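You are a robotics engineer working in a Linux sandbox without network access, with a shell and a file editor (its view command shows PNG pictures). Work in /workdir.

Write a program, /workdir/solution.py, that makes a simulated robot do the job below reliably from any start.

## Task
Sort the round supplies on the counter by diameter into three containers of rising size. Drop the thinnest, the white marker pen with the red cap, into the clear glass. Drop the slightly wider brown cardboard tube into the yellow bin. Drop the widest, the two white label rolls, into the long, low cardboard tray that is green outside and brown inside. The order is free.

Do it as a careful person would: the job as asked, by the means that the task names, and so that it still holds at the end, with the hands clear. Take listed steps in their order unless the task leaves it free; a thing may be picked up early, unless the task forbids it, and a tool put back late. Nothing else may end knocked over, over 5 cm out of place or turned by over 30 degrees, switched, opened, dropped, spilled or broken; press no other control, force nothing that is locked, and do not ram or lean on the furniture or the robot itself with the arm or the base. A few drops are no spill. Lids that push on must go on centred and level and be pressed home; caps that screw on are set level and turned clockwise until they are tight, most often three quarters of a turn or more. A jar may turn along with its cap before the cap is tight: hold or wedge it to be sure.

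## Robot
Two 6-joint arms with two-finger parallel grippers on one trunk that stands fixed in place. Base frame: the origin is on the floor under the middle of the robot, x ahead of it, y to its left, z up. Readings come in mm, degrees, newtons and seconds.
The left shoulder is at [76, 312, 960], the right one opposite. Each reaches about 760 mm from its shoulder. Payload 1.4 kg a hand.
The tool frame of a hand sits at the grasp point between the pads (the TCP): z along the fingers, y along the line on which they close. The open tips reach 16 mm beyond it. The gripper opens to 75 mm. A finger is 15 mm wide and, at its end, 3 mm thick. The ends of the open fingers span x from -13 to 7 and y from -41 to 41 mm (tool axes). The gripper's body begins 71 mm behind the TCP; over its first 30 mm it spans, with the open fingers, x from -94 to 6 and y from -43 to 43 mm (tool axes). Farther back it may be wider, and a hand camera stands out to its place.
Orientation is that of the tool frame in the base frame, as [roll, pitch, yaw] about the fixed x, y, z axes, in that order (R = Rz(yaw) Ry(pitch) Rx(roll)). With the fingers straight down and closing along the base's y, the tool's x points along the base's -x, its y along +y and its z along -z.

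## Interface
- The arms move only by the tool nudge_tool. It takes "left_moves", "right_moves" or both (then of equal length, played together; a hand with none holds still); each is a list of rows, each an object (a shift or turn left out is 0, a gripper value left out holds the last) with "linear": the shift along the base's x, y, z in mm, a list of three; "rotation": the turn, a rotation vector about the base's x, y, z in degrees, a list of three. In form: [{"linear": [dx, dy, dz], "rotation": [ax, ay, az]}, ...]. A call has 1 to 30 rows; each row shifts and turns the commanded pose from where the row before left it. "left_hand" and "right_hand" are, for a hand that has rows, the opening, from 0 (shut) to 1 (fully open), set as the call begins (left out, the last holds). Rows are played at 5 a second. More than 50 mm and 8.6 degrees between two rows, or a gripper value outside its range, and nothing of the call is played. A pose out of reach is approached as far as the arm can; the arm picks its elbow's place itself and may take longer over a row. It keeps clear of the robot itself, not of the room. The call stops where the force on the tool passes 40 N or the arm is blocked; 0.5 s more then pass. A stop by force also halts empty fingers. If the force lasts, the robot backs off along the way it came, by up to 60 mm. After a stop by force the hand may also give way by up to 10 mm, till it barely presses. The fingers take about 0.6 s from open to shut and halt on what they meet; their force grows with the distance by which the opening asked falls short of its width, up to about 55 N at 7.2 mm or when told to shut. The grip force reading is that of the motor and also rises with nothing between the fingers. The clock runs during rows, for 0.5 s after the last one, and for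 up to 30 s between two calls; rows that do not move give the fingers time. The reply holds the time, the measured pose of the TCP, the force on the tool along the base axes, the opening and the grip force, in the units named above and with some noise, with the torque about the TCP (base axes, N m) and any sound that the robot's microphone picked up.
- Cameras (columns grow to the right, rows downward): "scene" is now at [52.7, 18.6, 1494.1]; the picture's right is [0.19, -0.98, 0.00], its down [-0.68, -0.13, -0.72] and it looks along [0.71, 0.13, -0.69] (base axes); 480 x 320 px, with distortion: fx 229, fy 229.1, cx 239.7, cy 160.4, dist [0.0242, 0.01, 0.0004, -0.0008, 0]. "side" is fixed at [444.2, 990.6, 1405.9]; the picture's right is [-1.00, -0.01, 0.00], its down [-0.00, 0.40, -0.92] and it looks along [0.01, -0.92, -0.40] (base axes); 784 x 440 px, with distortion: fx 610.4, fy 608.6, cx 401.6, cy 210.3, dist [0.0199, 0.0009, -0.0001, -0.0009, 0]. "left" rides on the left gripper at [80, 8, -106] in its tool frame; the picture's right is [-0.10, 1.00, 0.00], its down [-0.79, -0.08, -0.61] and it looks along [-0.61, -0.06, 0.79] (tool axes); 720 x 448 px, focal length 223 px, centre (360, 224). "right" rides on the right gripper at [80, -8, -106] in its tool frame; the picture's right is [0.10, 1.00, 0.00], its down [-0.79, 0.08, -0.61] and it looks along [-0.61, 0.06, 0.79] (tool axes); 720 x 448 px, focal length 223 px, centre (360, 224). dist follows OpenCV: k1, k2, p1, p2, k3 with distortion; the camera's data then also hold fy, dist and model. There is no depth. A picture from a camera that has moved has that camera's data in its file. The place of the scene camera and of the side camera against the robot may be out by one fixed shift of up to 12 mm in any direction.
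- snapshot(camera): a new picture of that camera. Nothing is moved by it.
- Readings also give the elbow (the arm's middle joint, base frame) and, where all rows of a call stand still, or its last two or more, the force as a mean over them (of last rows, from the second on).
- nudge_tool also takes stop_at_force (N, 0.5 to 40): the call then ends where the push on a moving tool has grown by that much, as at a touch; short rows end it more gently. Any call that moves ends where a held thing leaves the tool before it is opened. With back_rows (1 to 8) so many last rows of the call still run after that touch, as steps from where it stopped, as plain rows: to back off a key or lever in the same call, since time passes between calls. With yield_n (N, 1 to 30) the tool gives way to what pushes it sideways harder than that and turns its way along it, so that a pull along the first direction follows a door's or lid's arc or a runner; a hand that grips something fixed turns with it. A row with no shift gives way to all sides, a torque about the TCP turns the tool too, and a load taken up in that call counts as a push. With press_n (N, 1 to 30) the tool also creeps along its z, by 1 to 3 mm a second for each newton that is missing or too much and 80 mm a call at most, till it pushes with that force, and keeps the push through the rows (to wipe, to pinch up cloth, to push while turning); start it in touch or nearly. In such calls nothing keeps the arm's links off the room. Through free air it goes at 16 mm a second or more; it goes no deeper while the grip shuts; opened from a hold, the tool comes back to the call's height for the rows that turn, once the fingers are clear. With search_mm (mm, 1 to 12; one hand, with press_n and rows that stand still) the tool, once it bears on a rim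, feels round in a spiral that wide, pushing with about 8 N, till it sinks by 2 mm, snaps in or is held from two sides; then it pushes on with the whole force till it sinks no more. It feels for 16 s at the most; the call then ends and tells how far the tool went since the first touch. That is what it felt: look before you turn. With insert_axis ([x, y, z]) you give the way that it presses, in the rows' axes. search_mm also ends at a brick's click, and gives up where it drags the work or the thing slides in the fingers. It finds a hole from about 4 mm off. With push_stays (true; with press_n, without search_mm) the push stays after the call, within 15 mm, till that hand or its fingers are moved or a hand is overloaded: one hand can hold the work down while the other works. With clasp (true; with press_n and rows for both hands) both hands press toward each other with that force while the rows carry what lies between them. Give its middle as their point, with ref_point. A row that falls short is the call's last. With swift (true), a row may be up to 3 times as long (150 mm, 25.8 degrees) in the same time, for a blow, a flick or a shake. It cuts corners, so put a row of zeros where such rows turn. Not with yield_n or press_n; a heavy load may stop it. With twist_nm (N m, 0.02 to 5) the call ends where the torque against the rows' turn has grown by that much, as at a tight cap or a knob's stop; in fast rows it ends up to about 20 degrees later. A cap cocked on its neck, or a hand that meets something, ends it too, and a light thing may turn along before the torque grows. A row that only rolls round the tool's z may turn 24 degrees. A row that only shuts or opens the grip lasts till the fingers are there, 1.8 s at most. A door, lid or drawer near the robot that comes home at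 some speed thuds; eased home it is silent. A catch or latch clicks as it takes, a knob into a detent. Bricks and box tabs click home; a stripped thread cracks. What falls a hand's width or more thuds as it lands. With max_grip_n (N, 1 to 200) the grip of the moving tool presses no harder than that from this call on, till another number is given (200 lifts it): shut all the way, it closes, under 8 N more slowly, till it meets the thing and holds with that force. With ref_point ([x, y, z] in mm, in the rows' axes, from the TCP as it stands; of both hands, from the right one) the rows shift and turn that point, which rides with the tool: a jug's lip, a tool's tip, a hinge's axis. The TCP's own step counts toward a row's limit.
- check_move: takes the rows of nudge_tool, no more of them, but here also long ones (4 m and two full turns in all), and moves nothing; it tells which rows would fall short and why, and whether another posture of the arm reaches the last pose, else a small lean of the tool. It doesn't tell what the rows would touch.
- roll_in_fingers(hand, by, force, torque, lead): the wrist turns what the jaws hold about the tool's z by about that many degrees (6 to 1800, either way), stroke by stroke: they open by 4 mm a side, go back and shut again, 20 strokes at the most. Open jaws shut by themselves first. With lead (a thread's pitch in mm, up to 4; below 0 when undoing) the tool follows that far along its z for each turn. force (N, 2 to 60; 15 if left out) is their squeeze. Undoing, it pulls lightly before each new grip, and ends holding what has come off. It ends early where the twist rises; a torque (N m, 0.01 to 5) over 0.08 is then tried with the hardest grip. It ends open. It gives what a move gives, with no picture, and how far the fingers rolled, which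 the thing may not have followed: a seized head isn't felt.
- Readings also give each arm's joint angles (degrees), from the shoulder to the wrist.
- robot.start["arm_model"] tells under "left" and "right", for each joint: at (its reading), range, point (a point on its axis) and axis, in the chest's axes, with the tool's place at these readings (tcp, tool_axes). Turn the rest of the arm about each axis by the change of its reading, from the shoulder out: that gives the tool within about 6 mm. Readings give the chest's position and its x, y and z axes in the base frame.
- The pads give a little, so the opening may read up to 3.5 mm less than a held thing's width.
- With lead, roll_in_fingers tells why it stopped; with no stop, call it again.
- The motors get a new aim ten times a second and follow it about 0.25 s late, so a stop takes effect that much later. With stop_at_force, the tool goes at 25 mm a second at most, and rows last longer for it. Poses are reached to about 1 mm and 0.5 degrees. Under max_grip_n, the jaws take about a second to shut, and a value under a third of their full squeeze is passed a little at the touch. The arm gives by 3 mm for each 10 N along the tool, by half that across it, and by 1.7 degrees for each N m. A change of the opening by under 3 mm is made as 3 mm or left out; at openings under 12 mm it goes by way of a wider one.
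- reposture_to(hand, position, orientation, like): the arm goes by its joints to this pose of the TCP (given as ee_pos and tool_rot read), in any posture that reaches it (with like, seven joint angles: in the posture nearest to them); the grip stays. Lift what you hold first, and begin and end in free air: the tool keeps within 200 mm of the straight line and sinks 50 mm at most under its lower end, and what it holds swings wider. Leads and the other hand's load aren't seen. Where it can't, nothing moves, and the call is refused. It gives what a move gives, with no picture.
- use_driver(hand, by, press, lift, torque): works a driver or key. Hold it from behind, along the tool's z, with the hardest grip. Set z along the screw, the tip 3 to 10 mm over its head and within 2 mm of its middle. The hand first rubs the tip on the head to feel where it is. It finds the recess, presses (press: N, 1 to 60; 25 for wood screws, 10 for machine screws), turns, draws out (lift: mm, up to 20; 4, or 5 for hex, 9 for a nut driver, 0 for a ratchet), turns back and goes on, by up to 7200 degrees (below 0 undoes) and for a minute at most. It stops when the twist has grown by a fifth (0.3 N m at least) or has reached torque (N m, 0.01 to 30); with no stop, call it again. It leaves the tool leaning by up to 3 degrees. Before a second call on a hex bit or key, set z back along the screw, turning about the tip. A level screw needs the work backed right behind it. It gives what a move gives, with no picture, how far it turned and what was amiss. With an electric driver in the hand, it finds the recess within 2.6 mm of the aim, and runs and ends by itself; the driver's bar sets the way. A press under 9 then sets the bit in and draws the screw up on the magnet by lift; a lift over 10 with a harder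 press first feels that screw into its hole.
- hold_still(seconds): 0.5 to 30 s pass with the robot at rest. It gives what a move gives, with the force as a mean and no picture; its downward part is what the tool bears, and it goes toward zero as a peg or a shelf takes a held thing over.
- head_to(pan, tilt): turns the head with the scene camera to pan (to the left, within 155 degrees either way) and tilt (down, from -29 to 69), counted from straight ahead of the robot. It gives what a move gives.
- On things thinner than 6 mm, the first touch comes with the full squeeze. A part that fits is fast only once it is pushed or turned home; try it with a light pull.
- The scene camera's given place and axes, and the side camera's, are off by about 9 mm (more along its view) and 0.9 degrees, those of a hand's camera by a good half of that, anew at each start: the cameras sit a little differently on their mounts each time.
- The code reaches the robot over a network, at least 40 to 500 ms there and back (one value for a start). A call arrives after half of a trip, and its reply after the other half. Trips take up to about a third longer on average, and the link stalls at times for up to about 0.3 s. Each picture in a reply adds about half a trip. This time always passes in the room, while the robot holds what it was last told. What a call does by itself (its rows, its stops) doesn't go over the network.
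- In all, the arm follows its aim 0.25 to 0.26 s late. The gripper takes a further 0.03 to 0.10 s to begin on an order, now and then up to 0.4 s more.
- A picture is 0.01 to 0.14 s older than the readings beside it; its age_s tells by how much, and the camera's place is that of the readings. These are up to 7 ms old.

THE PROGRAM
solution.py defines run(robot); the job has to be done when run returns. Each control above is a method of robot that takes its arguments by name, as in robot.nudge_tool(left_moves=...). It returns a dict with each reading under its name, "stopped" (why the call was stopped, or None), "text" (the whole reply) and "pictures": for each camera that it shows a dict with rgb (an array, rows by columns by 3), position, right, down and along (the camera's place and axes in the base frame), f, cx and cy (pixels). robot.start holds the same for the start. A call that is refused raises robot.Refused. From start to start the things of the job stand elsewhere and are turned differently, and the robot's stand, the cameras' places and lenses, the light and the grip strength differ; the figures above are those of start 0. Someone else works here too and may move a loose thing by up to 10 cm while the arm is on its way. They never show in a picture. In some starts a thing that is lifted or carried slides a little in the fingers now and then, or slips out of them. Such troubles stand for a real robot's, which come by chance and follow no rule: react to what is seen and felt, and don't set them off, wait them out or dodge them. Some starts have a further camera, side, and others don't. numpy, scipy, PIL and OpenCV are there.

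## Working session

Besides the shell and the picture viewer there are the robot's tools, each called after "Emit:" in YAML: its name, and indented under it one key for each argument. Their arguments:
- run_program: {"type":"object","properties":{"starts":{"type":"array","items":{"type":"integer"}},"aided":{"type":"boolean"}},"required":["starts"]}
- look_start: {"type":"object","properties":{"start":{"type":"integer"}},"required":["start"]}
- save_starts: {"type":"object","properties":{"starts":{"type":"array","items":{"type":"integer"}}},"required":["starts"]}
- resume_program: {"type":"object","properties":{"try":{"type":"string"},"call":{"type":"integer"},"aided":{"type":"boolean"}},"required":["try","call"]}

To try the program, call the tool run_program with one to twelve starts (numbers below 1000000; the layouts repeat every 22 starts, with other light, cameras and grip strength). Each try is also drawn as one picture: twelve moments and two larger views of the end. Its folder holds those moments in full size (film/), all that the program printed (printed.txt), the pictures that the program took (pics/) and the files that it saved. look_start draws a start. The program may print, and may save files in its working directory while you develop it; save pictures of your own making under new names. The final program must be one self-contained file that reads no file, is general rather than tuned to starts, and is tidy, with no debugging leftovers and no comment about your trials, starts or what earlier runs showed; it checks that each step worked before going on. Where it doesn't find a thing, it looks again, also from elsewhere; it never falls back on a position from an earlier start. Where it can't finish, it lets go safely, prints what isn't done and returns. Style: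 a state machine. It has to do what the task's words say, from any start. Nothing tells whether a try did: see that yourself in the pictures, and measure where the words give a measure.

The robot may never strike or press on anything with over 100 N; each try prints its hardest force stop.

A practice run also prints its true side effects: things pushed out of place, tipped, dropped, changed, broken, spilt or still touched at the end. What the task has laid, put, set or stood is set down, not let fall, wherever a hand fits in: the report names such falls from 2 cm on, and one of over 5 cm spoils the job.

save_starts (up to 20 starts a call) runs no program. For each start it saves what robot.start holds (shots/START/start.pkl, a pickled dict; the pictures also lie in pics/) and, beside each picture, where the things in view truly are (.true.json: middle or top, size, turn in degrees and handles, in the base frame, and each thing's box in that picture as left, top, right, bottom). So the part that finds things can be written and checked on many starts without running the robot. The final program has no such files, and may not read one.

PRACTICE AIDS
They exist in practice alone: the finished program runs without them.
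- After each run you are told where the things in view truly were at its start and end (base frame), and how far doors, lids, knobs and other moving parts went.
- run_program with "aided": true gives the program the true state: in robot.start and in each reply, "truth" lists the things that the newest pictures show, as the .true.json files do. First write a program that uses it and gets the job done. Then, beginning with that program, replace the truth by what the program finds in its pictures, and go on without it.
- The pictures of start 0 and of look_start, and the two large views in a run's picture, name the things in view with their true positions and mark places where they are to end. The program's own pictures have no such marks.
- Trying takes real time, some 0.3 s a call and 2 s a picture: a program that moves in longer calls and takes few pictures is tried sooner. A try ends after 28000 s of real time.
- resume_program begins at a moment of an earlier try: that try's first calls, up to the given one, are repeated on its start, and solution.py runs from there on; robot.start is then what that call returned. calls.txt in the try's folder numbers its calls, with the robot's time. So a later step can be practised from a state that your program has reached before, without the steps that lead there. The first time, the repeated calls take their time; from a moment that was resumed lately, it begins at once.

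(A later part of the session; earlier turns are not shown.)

View /workdir/v/a.png

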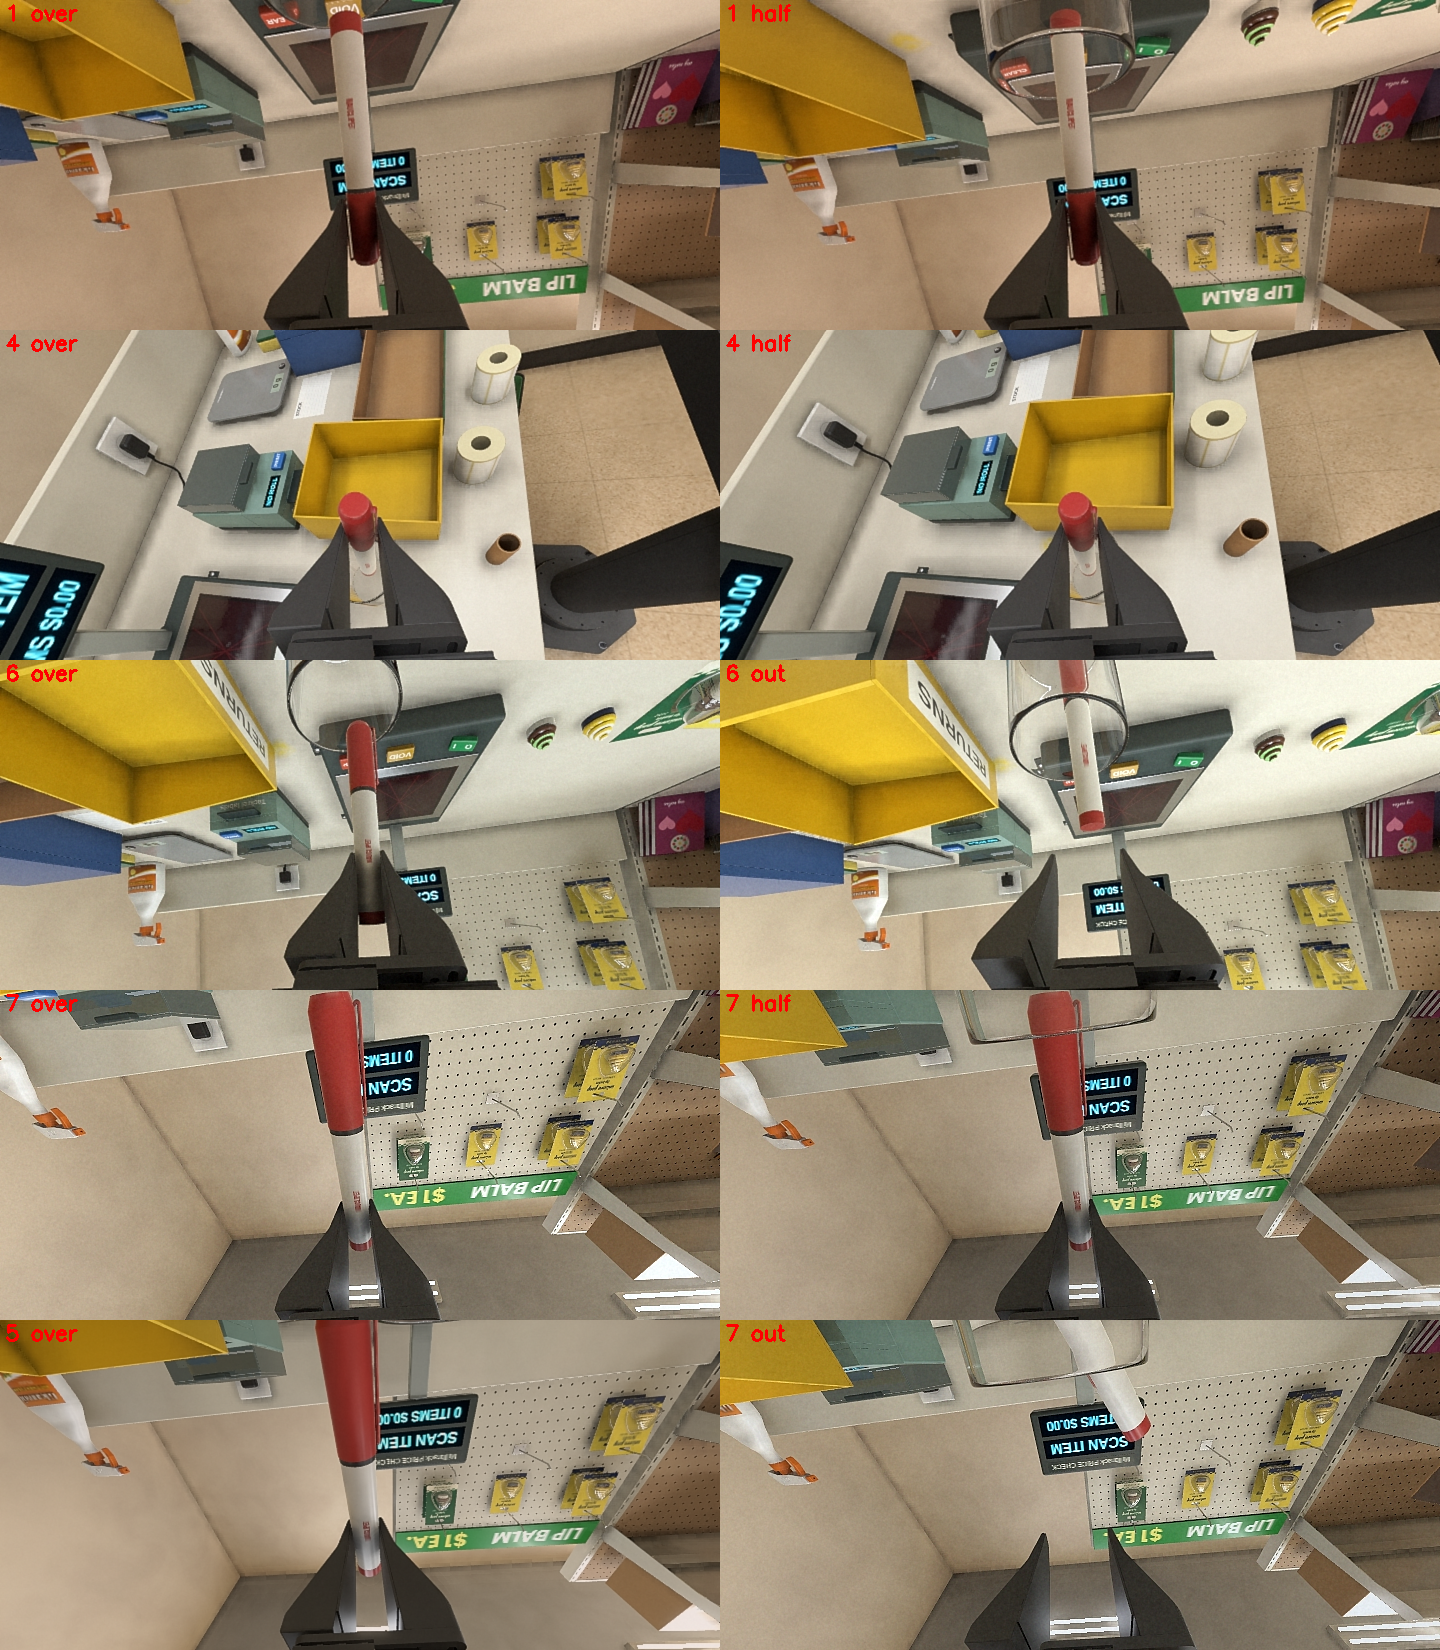

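```bash
cd /workdir; cat build.sh; cat src/p0_head.py src/p1_arm.py
```

```text
#!/bin/bash
cd /workdir
cat src/p0_head.py src/p1_arm.py src/p2_see.py src/p2_plan.py > lib.py
"""Sort the round supplies on the counter: marker to the glass, tube to the bin, label rolls to the tray.

Lengths are in mm and angles in radians unless a name or comment says otherwise.
"""
from copy import copy
from dataclasses import dataclass, replace

import cv2
import numpy as np
from scipy.spatial.transform import Rotation, Slerp

HANDS = ("left", "right")
UP = np.array([0.0, 0.0, 1.0])
COUNTER = 860.0
WORK_MIDDLE, WORK_HALF = np.array([560.0, 30.0]), np.array([270.0, 600.0])
FULL_GAP = 75.0
FINGERTIP = 16.0


@dataclass(frozen=True)
class Supply:
    """A kind of round thing to be sorted."""
    radius: float
    length: float
    count: int
    home: str
    squeeze: float
    gap: float


@dataclass(frozen=True)
class Container:
    """A kind of container: half extents, rim height at the back and at the front, floor height."""
    half_x: float
    half_y: float
    back: float
    front: float
    floor: float


SUPPLIES = {
    "tube": Supply(radius=12.4, length=54.0, count=1, home="bin", squeeze=10.0, gap=55.0),
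    "roll": Supply(radius=30.0, length=54.0, count=2, home="tray", squeeze=20.0, gap=FULL_GAP),
    "marker": Supply(radius=9.0, length=135.0, count=1, home="glass", squeeze=25.0, gap=42.0),
}
CONTAINERS = {
    "bin": Container(half_x=100.0, half_y=84.6, back=85.0, front=61.0, floor=6.0),
    "tray": Container(half_x=75.0, half_y=160.0, back=60.0, front=35.0, floor=2.0),
    "glass": Container(half_x=39.5, half_y=39.5, back=92.0, front=92.0, floor=15.0),
}


# ---------------------------------------------------------------- geometry

def unit(v):
    v = np.asarray(v, float)
    return v / np.maximum(np.linalg.norm(v, axis=-1, keepdims=True), 1e-9)


def dot(a, b):
    return np.sum(a * b, -1)


def heading(angle):
    """Level unit vectors at these angles from the base's x."""
    angle = np.asarray(angle, float)
    return np.stack([np.cos(angle), np.sin(angle), np.zeros_like(angle)], -1)


def wrap(angle):
    return (angle + np.pi) % (2 * np.pi) - np.pi


def grid(*values):
    """Every combination of the given values, as one flat array for each argument."""
    return [g.ravel() for g in np.meshgrid(*(np.asarray(v, float) for v in values), indexing="ij")]


def turn(vector):
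    return Rotation.from_rotvec(vector).as_matrix()


def angle_between(rot_a, rot_b):
    return np.arccos(np.clip((np.sum(rot_a * rot_b, (-1, -2)) - 1) / 2, -1, 1))


def tool_frame(azimuth, tilt):
    """Tool axes with a level closing line, the fingers leaning from straight down toward azimuth by tilt."""
    azimuth, tilt = np.broadcast_arrays(np.asarray(azimuth, float), np.asarray(tilt, float))
    y = heading(azimuth + np.pi / 2)
    z = heading(azimuth) * np.sin(tilt)[..., None] - UP * np.cos(tilt)[..., None]
    return np.stack([np.cross(y, z), y, z], -1)


@dataclass(eq=False)
class Thing:
    """A supply (its middle and its axis) or a container (the middle of its foot and its front-to-back axis)."""
    kind: str
    centre: np.ndarray
    axis: np.ndarray
    score: float = 0.0

    @property
    def upright(self):
        return abs(self.axis[2]) > 0.7

    def local(self, points):
        """A container's own coordinates of points."""
        return (points - self.centre) @ np.stack([self.axis, np.cross(UP, self.axis), UP], -1)

    def inset(self, points):
        """How far points lie inside a container's walls, seen from above."""
        size = CONTAINERS[self.kind]
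        if self.kind == "glass":
            return size.half_x - np.linalg.norm((points - self.centre)[..., :2], axis=-1)
        beyond = np.abs(self.local(points)[..., :2]) - [size.half_x, size.half_y]
        return -np.linalg.norm(np.maximum(beyond, 0), axis=-1) - np.minimum(beyond.max(-1), 0)

    def distance(self, points):
        """Distance from points to a supply's surface or a container's walls."""
        if self.kind in CONTAINERS:
            above = np.maximum(points[..., 2] - self.centre[2] - CONTAINERS[self.kind].back, 0)
            return np.hypot(self.inset(points) - 1.5, above) - 2.0
        size, offset = SUPPLIES[self.kind], points - self.centre
        along = offset @ self.axis
        radial = np.sqrt(np.maximum(dot(offset, offset) - along ** 2, 0)) - size.radius
        axial = np.abs(along) - size.length / 2
        return np.hypot(np.maximum(radial, 0), np.maximum(axial, 0)) + np.minimum(np.maximum(radial, axial), 0)

    def moved(self, pos, rot):
        """This thing, given in a frame with that pose, in the outer frame."""
        return replace(self, centre=pos + rot @ self.centre, axis=rot @ self.axis)

    def seen_from(self, pos, rot):
        return replace(self, centre=rot.T @ (self.centre - pos), axis=rot.T @ self.axis)


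# ---------------------------------------------------------------- the arms

class Arm:
    """Closed-form kinematics of one arm, built from the robot's arm model.

    A posture is: the yaw of the arm's plane, the slopes of its three links, the hand's side swing and its roll.
    The wrist's true angles may differ from their readings by an offset; poses are true ones unless named readings.
    """

    def __init__(self, hand, model, chest):
        point = np.array(model["point"], float) + chest
        axis = np.array(model["axis"], float)
        tool = np.array(model["tool_axes"], float).T
        self.hand = hand
        self.side = 1.0 if hand == "left" else -1.0
        self.base = self.model_base = point[0] * [1, 1, 0]
        self.offset = np.zeros(6)
        outward = unit(np.cross(axis[1], UP))
        wrist = point[6] + axis[6] * ((point[5] - point[6]) @ axis[6])
        self.wrist = tool.T @ (wrist - np.array(model["tcp"]) - chest)
        shoulder, elbow, pitch, wrist, swing = (
            complex(p @ outward, p[2])
            for p in (point[1] - self.base, point[3] - self.base, point[4] - self.base, wrist - self.base,
                      unit(np.cross(tool[:, 2], axis[1]))))
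        self.shoulder = shoulder
        self.links = np.array([abs(elbow - shoulder), abs(pitch - elbow), (wrist - pitch) / swing])
        slopes = np.angle([elbow - shoulder, pitch - elbow, swing])
        self.zero = np.radians(model["at"])[[1, 3, 4]] + np.diff(slopes, prepend=0.0)
        limits = np.radians(model["range"])
        self.pitch_limits = limits[[1, 3, 4]]
        self.wrist_limits = np.ptp(limits[[5, 6]], axis=1) / 2

    def solve(self, pos, rot):
        """The posture for tool poses, and its slack: degrees to a joint's limit or mm to full stretch."""
        wrist = pos + rot @ self.wrist - self.base
        yaw = np.arctan2(wrist[..., 1], wrist[..., 0])
        normal = heading(yaw + np.pi / 2)
        y, z = rot[..., 1], rot[..., 2]
        swing = unit(np.cross(z, normal))
        side = np.arcsin(np.clip(dot(z, normal), -1, 1))
        roll = np.arctan2(dot(y, swing), dot(y, np.cross(swing, z)))
        last = np.arctan2(swing[..., 2], dot(swing, heading(yaw)))
        span = (np.hypot(wrist[..., 0], wrist[..., 1]) + 1j * wrist[..., 2]
                - self.links[2] * np.exp(1j * last) - self.shoulder)
        upper, fore, reach = self.links[0].real, self.links[1].real, np.abs(span)
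        first = np.angle(span) + np.arccos(np.clip((upper ** 2 + reach ** 2 - fore ** 2) / (2 * upper * reach), -1, 1))
        posture = np.stack([yaw, first, np.angle(span - upper * np.exp(1j * first)), last, side, roll], -1)
        both = np.stack([posture, posture - self.offset])
        joints = wrap(self.zero - np.diff(both[..., 1:4], axis=-1, prepend=0.0))
        room = np.concatenate([joints - self.pitch_limits[:, 0], self.pitch_limits[:, 1] - joints,
                               self.wrist_limits - np.abs(both[..., 4:])], -1)
        return posture, np.minimum(np.degrees(room.min((0, -1))), upper + fore - reach)

    def joints(self, posture):
        """Shoulder, elbow, wrist pitch joint and wrist centre, and the axis of the side swing."""
        chain = self.shoulder + np.cumsum(self.links * np.exp(1j * posture[..., 1:4]), -1)
        chain = np.concatenate([np.full_like(chain[..., :1], self.shoulder), chain], -1)
        outward = heading(posture[..., 0])
        points = self.base + outward[..., None, :] * chain.real[..., None] + UP * chain.imag[..., None]
        return points, outward * np.cos(posture[..., 3:4]) + UP * np.sin(posture[..., 3:4])

    def pose(self, posture):
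        points, swing = self.joints(posture)
        normal = heading(posture[..., 0] + np.pi / 2)
        side, roll = posture[..., 4:5], posture[..., 5:6]
        z = np.cross(normal, swing) * np.cos(side) + normal * np.sin(side)
        y = np.cross(swing, z) * np.cos(roll) + swing * np.sin(roll)
        rot = np.stack([np.cross(y, z), y, z], -1)
        return points[..., 3, :] - rot @ self.wrist, rot

    def read_posture(self, pos, rot):
        """The posture that a reading of the tool's pose stands for."""
        return self.solve(pos + self.base - self.model_base, rot)[0]

    def true_pose(self, pos, rot):
        return self.pose(self.read_posture(pos, rot) + self.offset)

    def reading(self, pos, rot):
        """What the robot reads, and has to be told, for this true pose."""
        pos, rot = self.pose(self.solve(pos, rot)[0] - self.offset)
        return pos - self.base + self.model_base, rot

    def calibrate(self, offset, anchor):
        """Takes on a wrist offset; anchor is a reading whose position is true."""
        self.offset = offset
        self.base = self.base + anchor[0] - self.true_pose(*anchor)[0]

    def link_balls(self, posture):
        """Centres and radii of balls that cover the forearm and the wrist."""
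        points, swing = self.joints(posture)
        elbow, pitch, wrist = (points[..., i, :] for i in (1, 2, 3))
        centres = [elbow + (pitch - elbow) * s for s in np.linspace(0, 1, 6)]
        centres += [(pitch + wrist) / 2 + swing * 15, wrist + swing * 45, wrist + swing * 70]
        return np.stack(centres, -2), np.array([50, 38, 36, 36, 38, 45, 45, 40, 40], float)

    def hand_balls(self, gap):
        """Centres (tool frame) and radii of balls that cover the fingers, the gripper's body and its camera."""
        balls = []
        for s in (1, -1):
            face = gap / 2
            for a, b, count in (((5, face + 1.5, 14.5, 1.5), (2, face + 4, -64, 4), 10),
                                ((3, face + 3, 6, 2), (2, face + 20, -64, 5), 9),
                                ((-4, face + 1.5, 14.5, 1.5), (-52, face + 7, -46, 7), 8),
                                ((-62, face + 8, -56, 9), (-86, face + 9, -66, 10), 3),
                                ((-15, face + 15, -66, 10), (-55, face + 12, -66, 10), 3),
                                ((-8, 32, -85, 17), (-80, 32, -85, 17), 4)):
                balls.append(np.linspace(a, b, count) * [1, s, 1, 1])
        for a, b, count in (((-8, 0, -82, 17), (-80, 0, -82, 17), 3),
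                            ((-44, 0, -115, 34), (-44, 0, -190, 34), 4),
                            ((-10, 0, -118, 9), (68, 7 * self.side, -116, 9), 8),
                            ((87, 8 * self.side, -116, 22), (87, 8 * self.side, -116, 22), 1)):
            balls.append(np.linspace(a, b, count))
        balls = np.concatenate(balls)
        return balls[:, :3], balls[:, 3]


def load_balls(load):
    """Centres (tool frame) and radii of balls that cover a held supply."""
    size = SUPPLIES[load.kind]
    radius = min(size.radius, 10.0)
    along = np.linspace(radius - size.length / 2, size.length / 2 - radius, int(size.length / 12) + 1)
    across = unit(np.cross(load.axis, [0, 1, 0]) if abs(load.axis[1]) < 0.7 else np.cross(load.axis, [1, 0, 0]))
    ring = turn(np.outer(np.linspace(0, 2 * np.pi, 12 if size.radius > 10 else 1, endpoint=False), load.axis)) @ across
    centres = load.centre + along[:, None, None] * load.axis + ring * (size.radius - radius)
    return centres.reshape(-1, 3), np.full(centres.size // 3, radius)
```

```bash
cd /workdir; cat src/p2_see.py
```

```text
# ---------------------------------------------------------------- pictures

BLURS = (0.0, 1.3, 2.6)
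RED, BROWN, YELLOW, GREEN, WHITE, DARK, NOT_RED, NOT_BROWN = range(8)


def ramp(x, low, high):
    """0 at low and 1 at high, with a slope between."""
    return np.clip((x - low) / (high - low), 0, 1)


def white_of(rgb):
    """The colour of the brightest large areas of a picture that are not washed out."""
    pixels = rgb[::3, ::3].reshape(-1, 3)
    pixels = pixels[np.argsort(pixels.min(1) * (pixels.max(1) < 250))]
    return np.maximum(np.median(pixels[int(0.85 * len(pixels)):], axis=0), 1.0)


class View:
    """A hand camera's picture, as maps of edge direction and of paint, with the camera's pose."""

    def __init__(self, picture, origin, axes, gap=None, tint=1.0):
        """With a gap, the pose is one in the tool frame and the gripper's own pixels are left out."""
        self.origin, self.axes = origin, axes
        self.focal, self.middle = picture["f"], np.array([picture["cx"], picture["cy"]]) - 0.5
        self.rgb = np.ascontiguousarray(picture["rgb"], np.uint8)
        self.hidden = np.zeros(self.rgb.shape[:2], bool) if gap is None else self.gripper_pixels(gap)
        smooth = cv2.GaussianBlur(self.rgb.astype(np.float32), (0, 0), 0.8)
        self.edges = self.edge_maps(smooth)
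        self.paints = self.paint_maps(smooth / np.float32(tint))

    def gripper_pixels(self, gap):
        mask = np.zeros(self.rgb.shape[:2], np.uint8)
        for hull in fingers(FINGER_HULL, gap) + [BODY_HULL]:
            pixels = self.project(hull)
            cv2.fillConvexPoly(mask, cv2.convexHull(np.int32(np.stack([pixels.real, pixels.imag], -1).round())), 1)
        return cv2.dilate(mask, np.ones((7, 7), np.uint8)) > 0

    def edge_maps(self, smooth):
        """For each blur: the doubled direction of the slope, evened out in contrast, and what is hidden."""
        doubled = ((cv2.Sobel(smooth, cv2.CV_32F, 1, 0) + 1j * cv2.Sobel(smooth, cv2.CV_32F, 0, 1)) ** 2).sum(-1)
        strength = np.sqrt(np.abs(doubled)) + 1e-3
        level = 1.2 * cv2.GaussianBlur(strength, (0, 0), 3) + 1.5 * np.median(strength) + 8
        doubled *= np.tanh(strength / level) / strength ** 2 * ~self.hidden
        field = np.dstack([doubled.real, doubled.imag])
        fields = [cv2.GaussianBlur(field, (0, 0), blur) * np.hypot(1, blur / 2) if blur else field for blur in BLURS]
        return [np.dstack([field, self.hidden]).astype(np.float32) for field in fields]

    def paint_maps(self, balanced):
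        """How much each pixel looks like each paint; one half where it is hidden and on a border all round."""
        hue, chroma, value = cv2.split(cv2.cvtColor(balanced, cv2.COLOR_RGB2HSV))
        hue, value = (hue + 60) % 360 - 60, value / np.percentile(balanced[~self.hidden].min(-1), 92)
        red = ramp(np.abs(hue), 19, 11) * ramp(chroma, 0.2, 0.35)
        brown = ramp(np.abs(hue - 28), 12, 7) * ramp(chroma, 0.22, 0.35) * ramp(chroma, 0.85, 0.72)
        yellow = ramp(np.abs(hue - 46), 14, 9) * ramp(chroma, 0.25, 0.42)
        green = ramp(np.abs(hue - 120), 65, 48) * ramp(chroma, 0.08, 0.18) * ramp(value, 0.8, 0.65)
        white = ramp(chroma, 0.32, 0.22) * ramp(value, 0.35, 0.52)
        maps = np.stack([red, brown, yellow, green, white, ramp(value, 0.68, 0.5), 1 - red, 1 - brown])
        return np.pad(np.where(self.hidden, 0.5, maps), ((0, 0), (1, 1), (1, 1)), constant_values=0.5)

    def moved(self, pos, rot):
        """This view, given in a frame with that pose, in the outer frame."""
        view = copy(self)
        view.origin, view.axes = pos + rot @ self.origin, rot @ self.axes
        return view

    def pixels(self, seen):
        """Pixels, as complex numbers, of points in the camera's frame; those behind it land outside the picture."""
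        pixels = (seen[..., 0] + 1j * seen[..., 1]) * (self.focal / np.maximum(seen[..., 2], 1.0))
        return np.where(seen[..., 2] > 5, pixels + complex(*self.middle), -1e3)

    def project(self, points):
        return self.pixels((points - self.origin) @ self.axes)

    def rays(self, pixels):
        flat = (pixels - self.middle) / self.focal
        return np.concatenate([flat, np.ones_like(flat[..., :1])], -1) @ self.axes.T

    def paint_at(self, paints, pixels):
        rows, columns = self.hidden.shape
        return self.paints[paints, np.clip(pixels.imag + 1.5, 0, rows + 1).astype(int),
                           np.clip(pixels.real + 1.5, 0, columns + 1).astype(int)]

    def edge_match(self, ends, shown, blur):
        """For outlines made of short pieces: how well edges run along them, and the share that is hidden."""
        run, middle = ends[..., 1] - ends[..., 0], (ends[..., 1] + ends[..., 0]) / 2
        length = np.abs(run) + 1e-3
        found = cv2.remap(self.edges[blur], middle.real.astype(np.float32), middle.imag.astype(np.float32),
                          cv2.INTER_LINEAR, borderMode=cv2.BORDER_CONSTANT, borderValue=(0, 0, 1))
        doubled = (run / length) ** 2
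        weight = shown * np.clip(length, 0.1, 25)
        weight = weight / np.maximum(weight.sum(-1, keepdims=True), 1e-6)
        return -dot(weight, found[..., 0] * doubled.real + found[..., 1] * doubled.imag), dot(weight, found[..., 2])

    def straight_edges(self):
        """For each long straight edge, the normal of the plane through it and the camera, and its length."""
        grey = cv2.cvtColor(self.rgb, cv2.COLOR_RGB2GRAY)
        ends = cv2.createLineSegmentDetector().detect(grey)[0].reshape(-1, 2, 2)
        length = np.linalg.norm(ends[:, 1] - ends[:, 0], axis=1)
        column, row = np.clip(ends.mean(1).astype(int), 0, np.array(grey.shape[::-1]) - 1).T
        keep = (length > 18) & ~self.hidden[row, column]
        rays = self.rays(ends[keep])
        return unit(np.cross(rays[:, 0], rays[:, 1])), length[keep]


# ---------------------------------------------------------------- what things look like

FINGER_OUTLINE = np.array([[-30, 0, -20], [-12.6, 0, 6], [-3, 0, 15], [5.8, 1, 16], [5.8, 3, 16], [4, 9, -8.7],
                           [4, 15.7, -25]])
FINGER_HULL = np.concatenate([FINGER_OUTLINE, [[5, 24, -50], [5, 26, -62], [-62, 0, -48], [-62, 0, -70], [5, 12, -80]]])
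BODY_HULL = np.stack(grid([-94, 6], [-42, 42], [-63, -110]), -1)


def fingers(points, gap):
    """Points of one finger, given from its pad, on both fingers."""
    return [(points + [0, gap / 2, 0]) * [1, side, 1] for side in (1, -1)]


def pieces_of(corners, count):
    """Start and end points of the pieces of a line through corners, count between each two."""
    corners = np.asarray(corners, float)
    points = np.concatenate([np.linspace(a, b, count, endpoint=False) for a, b in zip(corners, corners[1:])]
                            + [corners[-1:]])
    return np.stack([points[:-1], points[1:]], 1)


def circle(height, radius, count):
    return heading(np.linspace(0, 2 * np.pi, count + 1)) * radius + UP * height


class Look:
    """A thing's outline and its patches of paint, in its own frame."""

    def set_patches(self, patches):
        """Each patch is (paint, points, their normals, weight); a point with no normal shows from all sides."""
        self.points = np.concatenate([points for _, points, _, _ in patches])
        self.normals = np.concatenate([np.broadcast_to(normals, points.shape) for _, points, normals, _ in patches])
        self.paints = np.concatenate([np.full(len(points), paint) for paint, points, _, _ in patches])
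        self.weights = np.concatenate([np.full(len(points), weight / len(points)) for _, points, _, weight in patches])

    def match(self, view, centres, axes, blur, stride=1):
        """For many poses: the match of the edges, the hidden share of the outline and the match of the paints."""
        frames = self.frames(unit(view.origin - centres), axes)
        eye = dot(frames, (view.origin - centres)[:, None]).astype(np.float32)
        frames = (frames @ view.axes).astype(np.float32)
        pieces, shown = self.outline(eye, stride)
        ends = (pieces.reshape(len(pieces), -1, 3) - eye[:, None]) @ frames
        edges, hidden = view.edge_match(view.pixels(ends).reshape(len(eye), -1, 2), shown, blur)
        if not len(self.points):
            return edges, hidden, np.ones(len(eye))
        facing = (eye @ self.normals.T - dot(self.points, self.normals)) / np.linalg.norm(eye, axis=1)[:, None]
        weight = self.weights * np.where(self.normals.any(1), ramp(facing, 0.05, 0.3), 1.0) + 1e-6
        found = view.paint_at(self.paints, view.pixels((self.points.astype(np.float32) - eye[:, None]) @ frames))
        return edges, hidden, dot(weight, found) / weight.sum(1)

    def merit(self, *poses, **options):
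        edges, hidden, paints = self.match(*poses, **options)
        return edges + 0.25 * hidden + 0.5 * paints


class Round(Look):
    """A body of revolution about z: bands of (foot, its radius, top, its radius, paint), and a bore through it."""

    def __init__(self, bands, bore=0.0, key=None):
        self.key, self.clear = key, bands[0][4] is None
        self.foot, self.top = bands[0][0], bands[-1][2]
        count = 32 if bands[0][1] > 20 else 20
        rings = [band[:2] for band in bands] + [bands[-1][2:4]]
        bores = [(self.foot, bore), (self.top, bore)] if bore else []
        self.hoops = np.concatenate([pieces_of(circle(*ring, count), 1) for ring in rings + bores])
        self.outer = np.arange(len(self.hoops)) < count * len(rings)
        self.flank = np.concatenate([pieces_of([band[:2], band[2:4]], int((band[2] - band[0]) / 5) + 1) for band in bands])
        patches = [(WHITE, np.empty((0, 3)), 0.0, 0.0)][:0]
        for foot, radius, top, _, paint in bands:
            angle, height = grid([-0.6, 0, 0.6], np.linspace(foot, top, 5)[1:-1])
            weight = min((top - foot) / 20, 1)
            patches.append((paint, heading(angle) * radius + UP * height[:, None], heading(angle), weight))
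            if paint in (RED, BROWN):
                beside = np.stack(grid([0], [-radius - 6, radius + 6], height[:3]), -1)
                patches.append((NOT_RED if paint == RED else NOT_BROWN, beside, 0.0, weight / 2))
        for (height, radius), normal, paint in ((rings[0], -UP, bands[0][4]), (rings[-1], UP, bands[-1][4])):
            if bore:
                patches.append((DARK, circle(height, bore / 2, 4)[1:], normal, 1.0))
            if radius > bore + 5:
                patches.append((paint, circle(height, (radius + bore) / 2, 6)[1:], normal, radius / 30))
        self.points = ()
        if not self.clear:
            self.set_patches(patches)

    @staticmethod
    def frames(toward, axes):
        x = unit(toward - axes * dot(toward, axes)[:, None])
        return np.stack([x, np.cross(axes, x), axes], 1)

    def outline(self, eye, stride):
        """The pieces of the rings and of the two flanks, and which of them show from each eye."""
        hoops, flank = self.hoops[::stride].astype(np.float32), self.flank[::stride].astype(np.float32)
        x, y, z = hoops.mean(1).T
        shown = ((eye[:, :1] * x > x * x + y * y) & self.outer[::stride]
                 | (z == self.top) & (self.clear | (eye[:, 2:] > z)) | (z == self.foot) & (eye[:, 2:] < z))
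        graze = np.minimum(flank[..., 1] / np.maximum(eye[:, :1, None], 1e-3), 1)
        x, y, z = np.broadcast_arrays(flank[..., 1] * graze, flank[..., 1] * np.sqrt(1 - graze ** 2), flank[..., 0])
        pieces = [np.broadcast_to(hoops, (len(eye),) + hoops.shape), np.stack([x, y, z], -1), np.stack([x, -y, z], -1)]
        return np.concatenate(pieces, 1), np.concatenate([shown, np.tile(graze[..., 0] < 1, 2)], 1)


class Box(Look):
    """An open box whose rim slopes down to its front."""

    def __init__(self, size, outside, inside):
        self.key = ((size.front + size.back) / 2, inside)
        foot = np.array([[-1, -1, 0], [1, -1, 0], [1, 1, 0], [-1, 1, 0]]) * [size.half_x, size.half_y, 0]
        rim = foot + np.outer([size.front, size.back, size.back, size.front], UP)
        lines = [(rim[i], rim[i - 3], 20, [0, 1, 2, 3]) for i in range(4)]
        lines += [(foot[i], foot[i - 3], 14, [i]) for i in range(4)]
        lines += [(foot[i], rim[i], 6, [i, i - 1]) for i in range(4)]
        self.pieces = np.concatenate([pieces_of([a, b], count) for a, b, count, _ in lines]).astype(np.float32)
        self.walls = np.concatenate([np.tile(np.eye(4)[walls].sum(0), (count, 1)) for _, _, count, walls in lines])
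        self.outward = heading(np.pi / 2 * np.arange(-1, 3))
        self.reach = dot(self.outward, foot)
        opening = pieces_of(rim[[0, 1, 2, 3, 0]] * [0.85, 0.88, 1], 4)[:, 0]
        patches = [(inside, opening, UP, 2.0)]
        for i in range(4):
            patches.append((outside, np.linspace(foot[i], foot[i - 3], 12)[[1, 4, 7, 10]] + UP * 10, self.outward[i], 0.5))
        self.set_patches(patches)

    @staticmethod
    def frames(toward, axes):
        return np.stack([axes, np.cross(UP, axes), np.broadcast_to(UP, axes.shape)], 1)

    def outline(self, eye, stride):
        walls = self.walls[::stride]
        return self.pieces[None, ::stride], ((eye @ self.outward.T > self.reach) @ walls.T > 0) | walls.all(1)


LOOKS = {
    "tube": Round([(-27, 12.3, 27, 12.3, BROWN)], bore=11.0, key=(0, BROWN)),
    "roll": Round([(-27, 30, 27, 30, WHITE)], bore=12.3),
    "marker": Round([(-67.5, 8.2, -60, 8.2, RED), (-60, 8.2, 17, 8.2, WHITE), (17, 9.1, 66.5, 8.2, RED)], key=(42, RED)),
    "glass": Round([(0, 33.8, 92, 39, None)]),
    "bin": Box(CONTAINERS["bin"], YELLOW, YELLOW),
    "tray": Box(CONTAINERS["tray"], GREEN, BROWN),
}


# ---------------------------------------------------------------- finding things

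def climb(merit, spread, count=160, blurs=(2, 2, 2, 1, 1, 1, 1, 0, 0, 0, 0, 0)):
    """The offsets near zero, of about this spread, that get the most merit, by a narrowing random search."""
    spread = np.asarray(spread, float)
    free = np.flatnonzero(spread)
    random = np.random.default_rng(0)
    mean, root = np.zeros(len(free)), np.eye(len(free))
    offsets = np.zeros((count, len(spread)))
    for blur in blurs:
        trials = mean + random.standard_normal((count, len(free))) @ root.T
        offsets[:, free] = trials * spread[free]
        best = trials[np.argsort(0.004 * dot(trials, trials) - merit(offsets, blur))[:count // 8]]
        scatter = (best - mean).T @ (best - mean) / len(best)
        mean, root = best.mean(0), np.linalg.cholesky(0.8 * scatter + 0.15 * root @ root.T)
    offsets[0, free] = mean * spread[free]
    return offsets[0]


def refine(view, thing, shifts, turns, **options):
    """The pose near that of thing which fits the view best, within about these shifts and turns (degrees)."""
    look = LOOKS[thing.kind]

    def poses(offsets):
        return thing.centre + offsets[:, :3], turn(offsets[:, 3:]) @ thing.axis

    best = poses(climb(lambda offsets, blur: look.merit(view, *poses(offsets), blur),
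                       [*shifts, *np.radians(turns)], **options)[None])
    edges, hidden, paints = (float(value[0]) for value in look.match(view, *best, 0))
    found = Thing(thing.kind, best[0][0], best[1][0], edges / max(1 - hidden, 0.6) * paints)
    found.parts = (edges / max(1 - hidden, 0.01), hidden, paints)
    return found


def settle_on_counter(view, thing, spread=5.0):
    """Refines the pose of a thing that stands or lies on the counter."""
    return refine(view, thing, [spread, spread, 2.5], [0, 0, 0 if thing.upright else spread])


def search(view, kind, lying=False, keep=3):
    """The places on the counter where a view looks most like this kind of thing."""
    look, boxy = LOOKS[kind], isinstance(LOOKS[kind], Box)
    if boxy or lying:
        axes = heading(np.radians(np.arange(0, 360, 7.5) if boxy or kind == "marker" else np.arange(0, 180, 15)))
    else:
        axes = UP[None]
    height = 0.0 if kind in CONTAINERS else half_height(kind, axes[0])
    along, paint = look.key or (0.0, None)
    keys = along * (np.tile(UP, (len(axes), 1)) if boxy else axes)
    pitch = 8 if boxy else 4 if lying else 3
    columns, rows = grid(*(np.arange(0, size, pitch) for size in view.hidden.shape[::-1]))
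    rays = view.rays(np.stack([columns, rows], -1))
    reach = (COUNTER + height + keys[0, 2] - view.origin[2]) / np.where(rays[:, 2] == 0, 1e-9, rays[:, 2])
    points = view.origin + rays * reach[:, None]
    likely = (reach > 0) & (np.abs(points[:, :2] - WORK_MIDDLE) < WORK_HALF).all(1)
    if paint is not None:
        likely &= view.paint_at(paint, columns + 1j * rows) > (0.45 if boxy else 0.55)
    centres = (points[likely, None] - keys).reshape(-1, 3)
    axes = np.tile(axes, (likely.sum(), 1))
    if not len(centres):
        return []
    merit = np.concatenate([look.merit(view, centres[i:i + 2000], axes[i:i + 2000], 2, stride=3 if boxy else 2)
                            for i in range(0, len(centres), 2000)])
    found = []
    while len(found) < keep and merit.max() > 0:
        best = np.argmax(merit)
        found.append(settle_on_counter(view, Thing(kind, centres[best], axes[best]), 7.0 if boxy else 5.0))
        merit[(np.linalg.norm(centres - centres[best], axis=1) < (50 if boxy else 20)) & (axes @ axes[best] > 0.8)] = 0
    return found


def mount_error(views, gap):
    """How far a hand's camera sits from its given place, told by where its fingers show."""
    pieces = np.concatenate([pieces_of(outline, 8) for outline in fingers(FINGER_OUTLINE, gap)])

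    def merit(shifts, blur):
        return np.mean([view.edge_match(view.project(pieces - shifts[:, None, None]), 1.0, blur)[0] for view in views], 0)

    return climb(merit, [7, 6, 7], count=800)


def wrist_offset(arm, views, readings):
    """The offset of the wrist's angles under which the furniture's edges run along the base's axes."""
    sightings = [(arm.read_posture(*reading), *view.straight_edges()) for view, reading in zip(views, readings)]

    def merit(offsets, blur):
        agreement = 0.0
        for posture, normals, lengths in sightings:
            miss = np.abs(arm.pose(posture + offsets)[1] @ normals.T).min(1)
            agreement += np.exp(-(miss / (0.01 + 0.012 * blur)) ** 2) @ lengths
        return agreement / (sum(lengths.sum() for _, _, lengths in sightings) + 1)

    return climb(merit, np.radians([0, 0, 0, 5, 5, 5]), count=1200)
```

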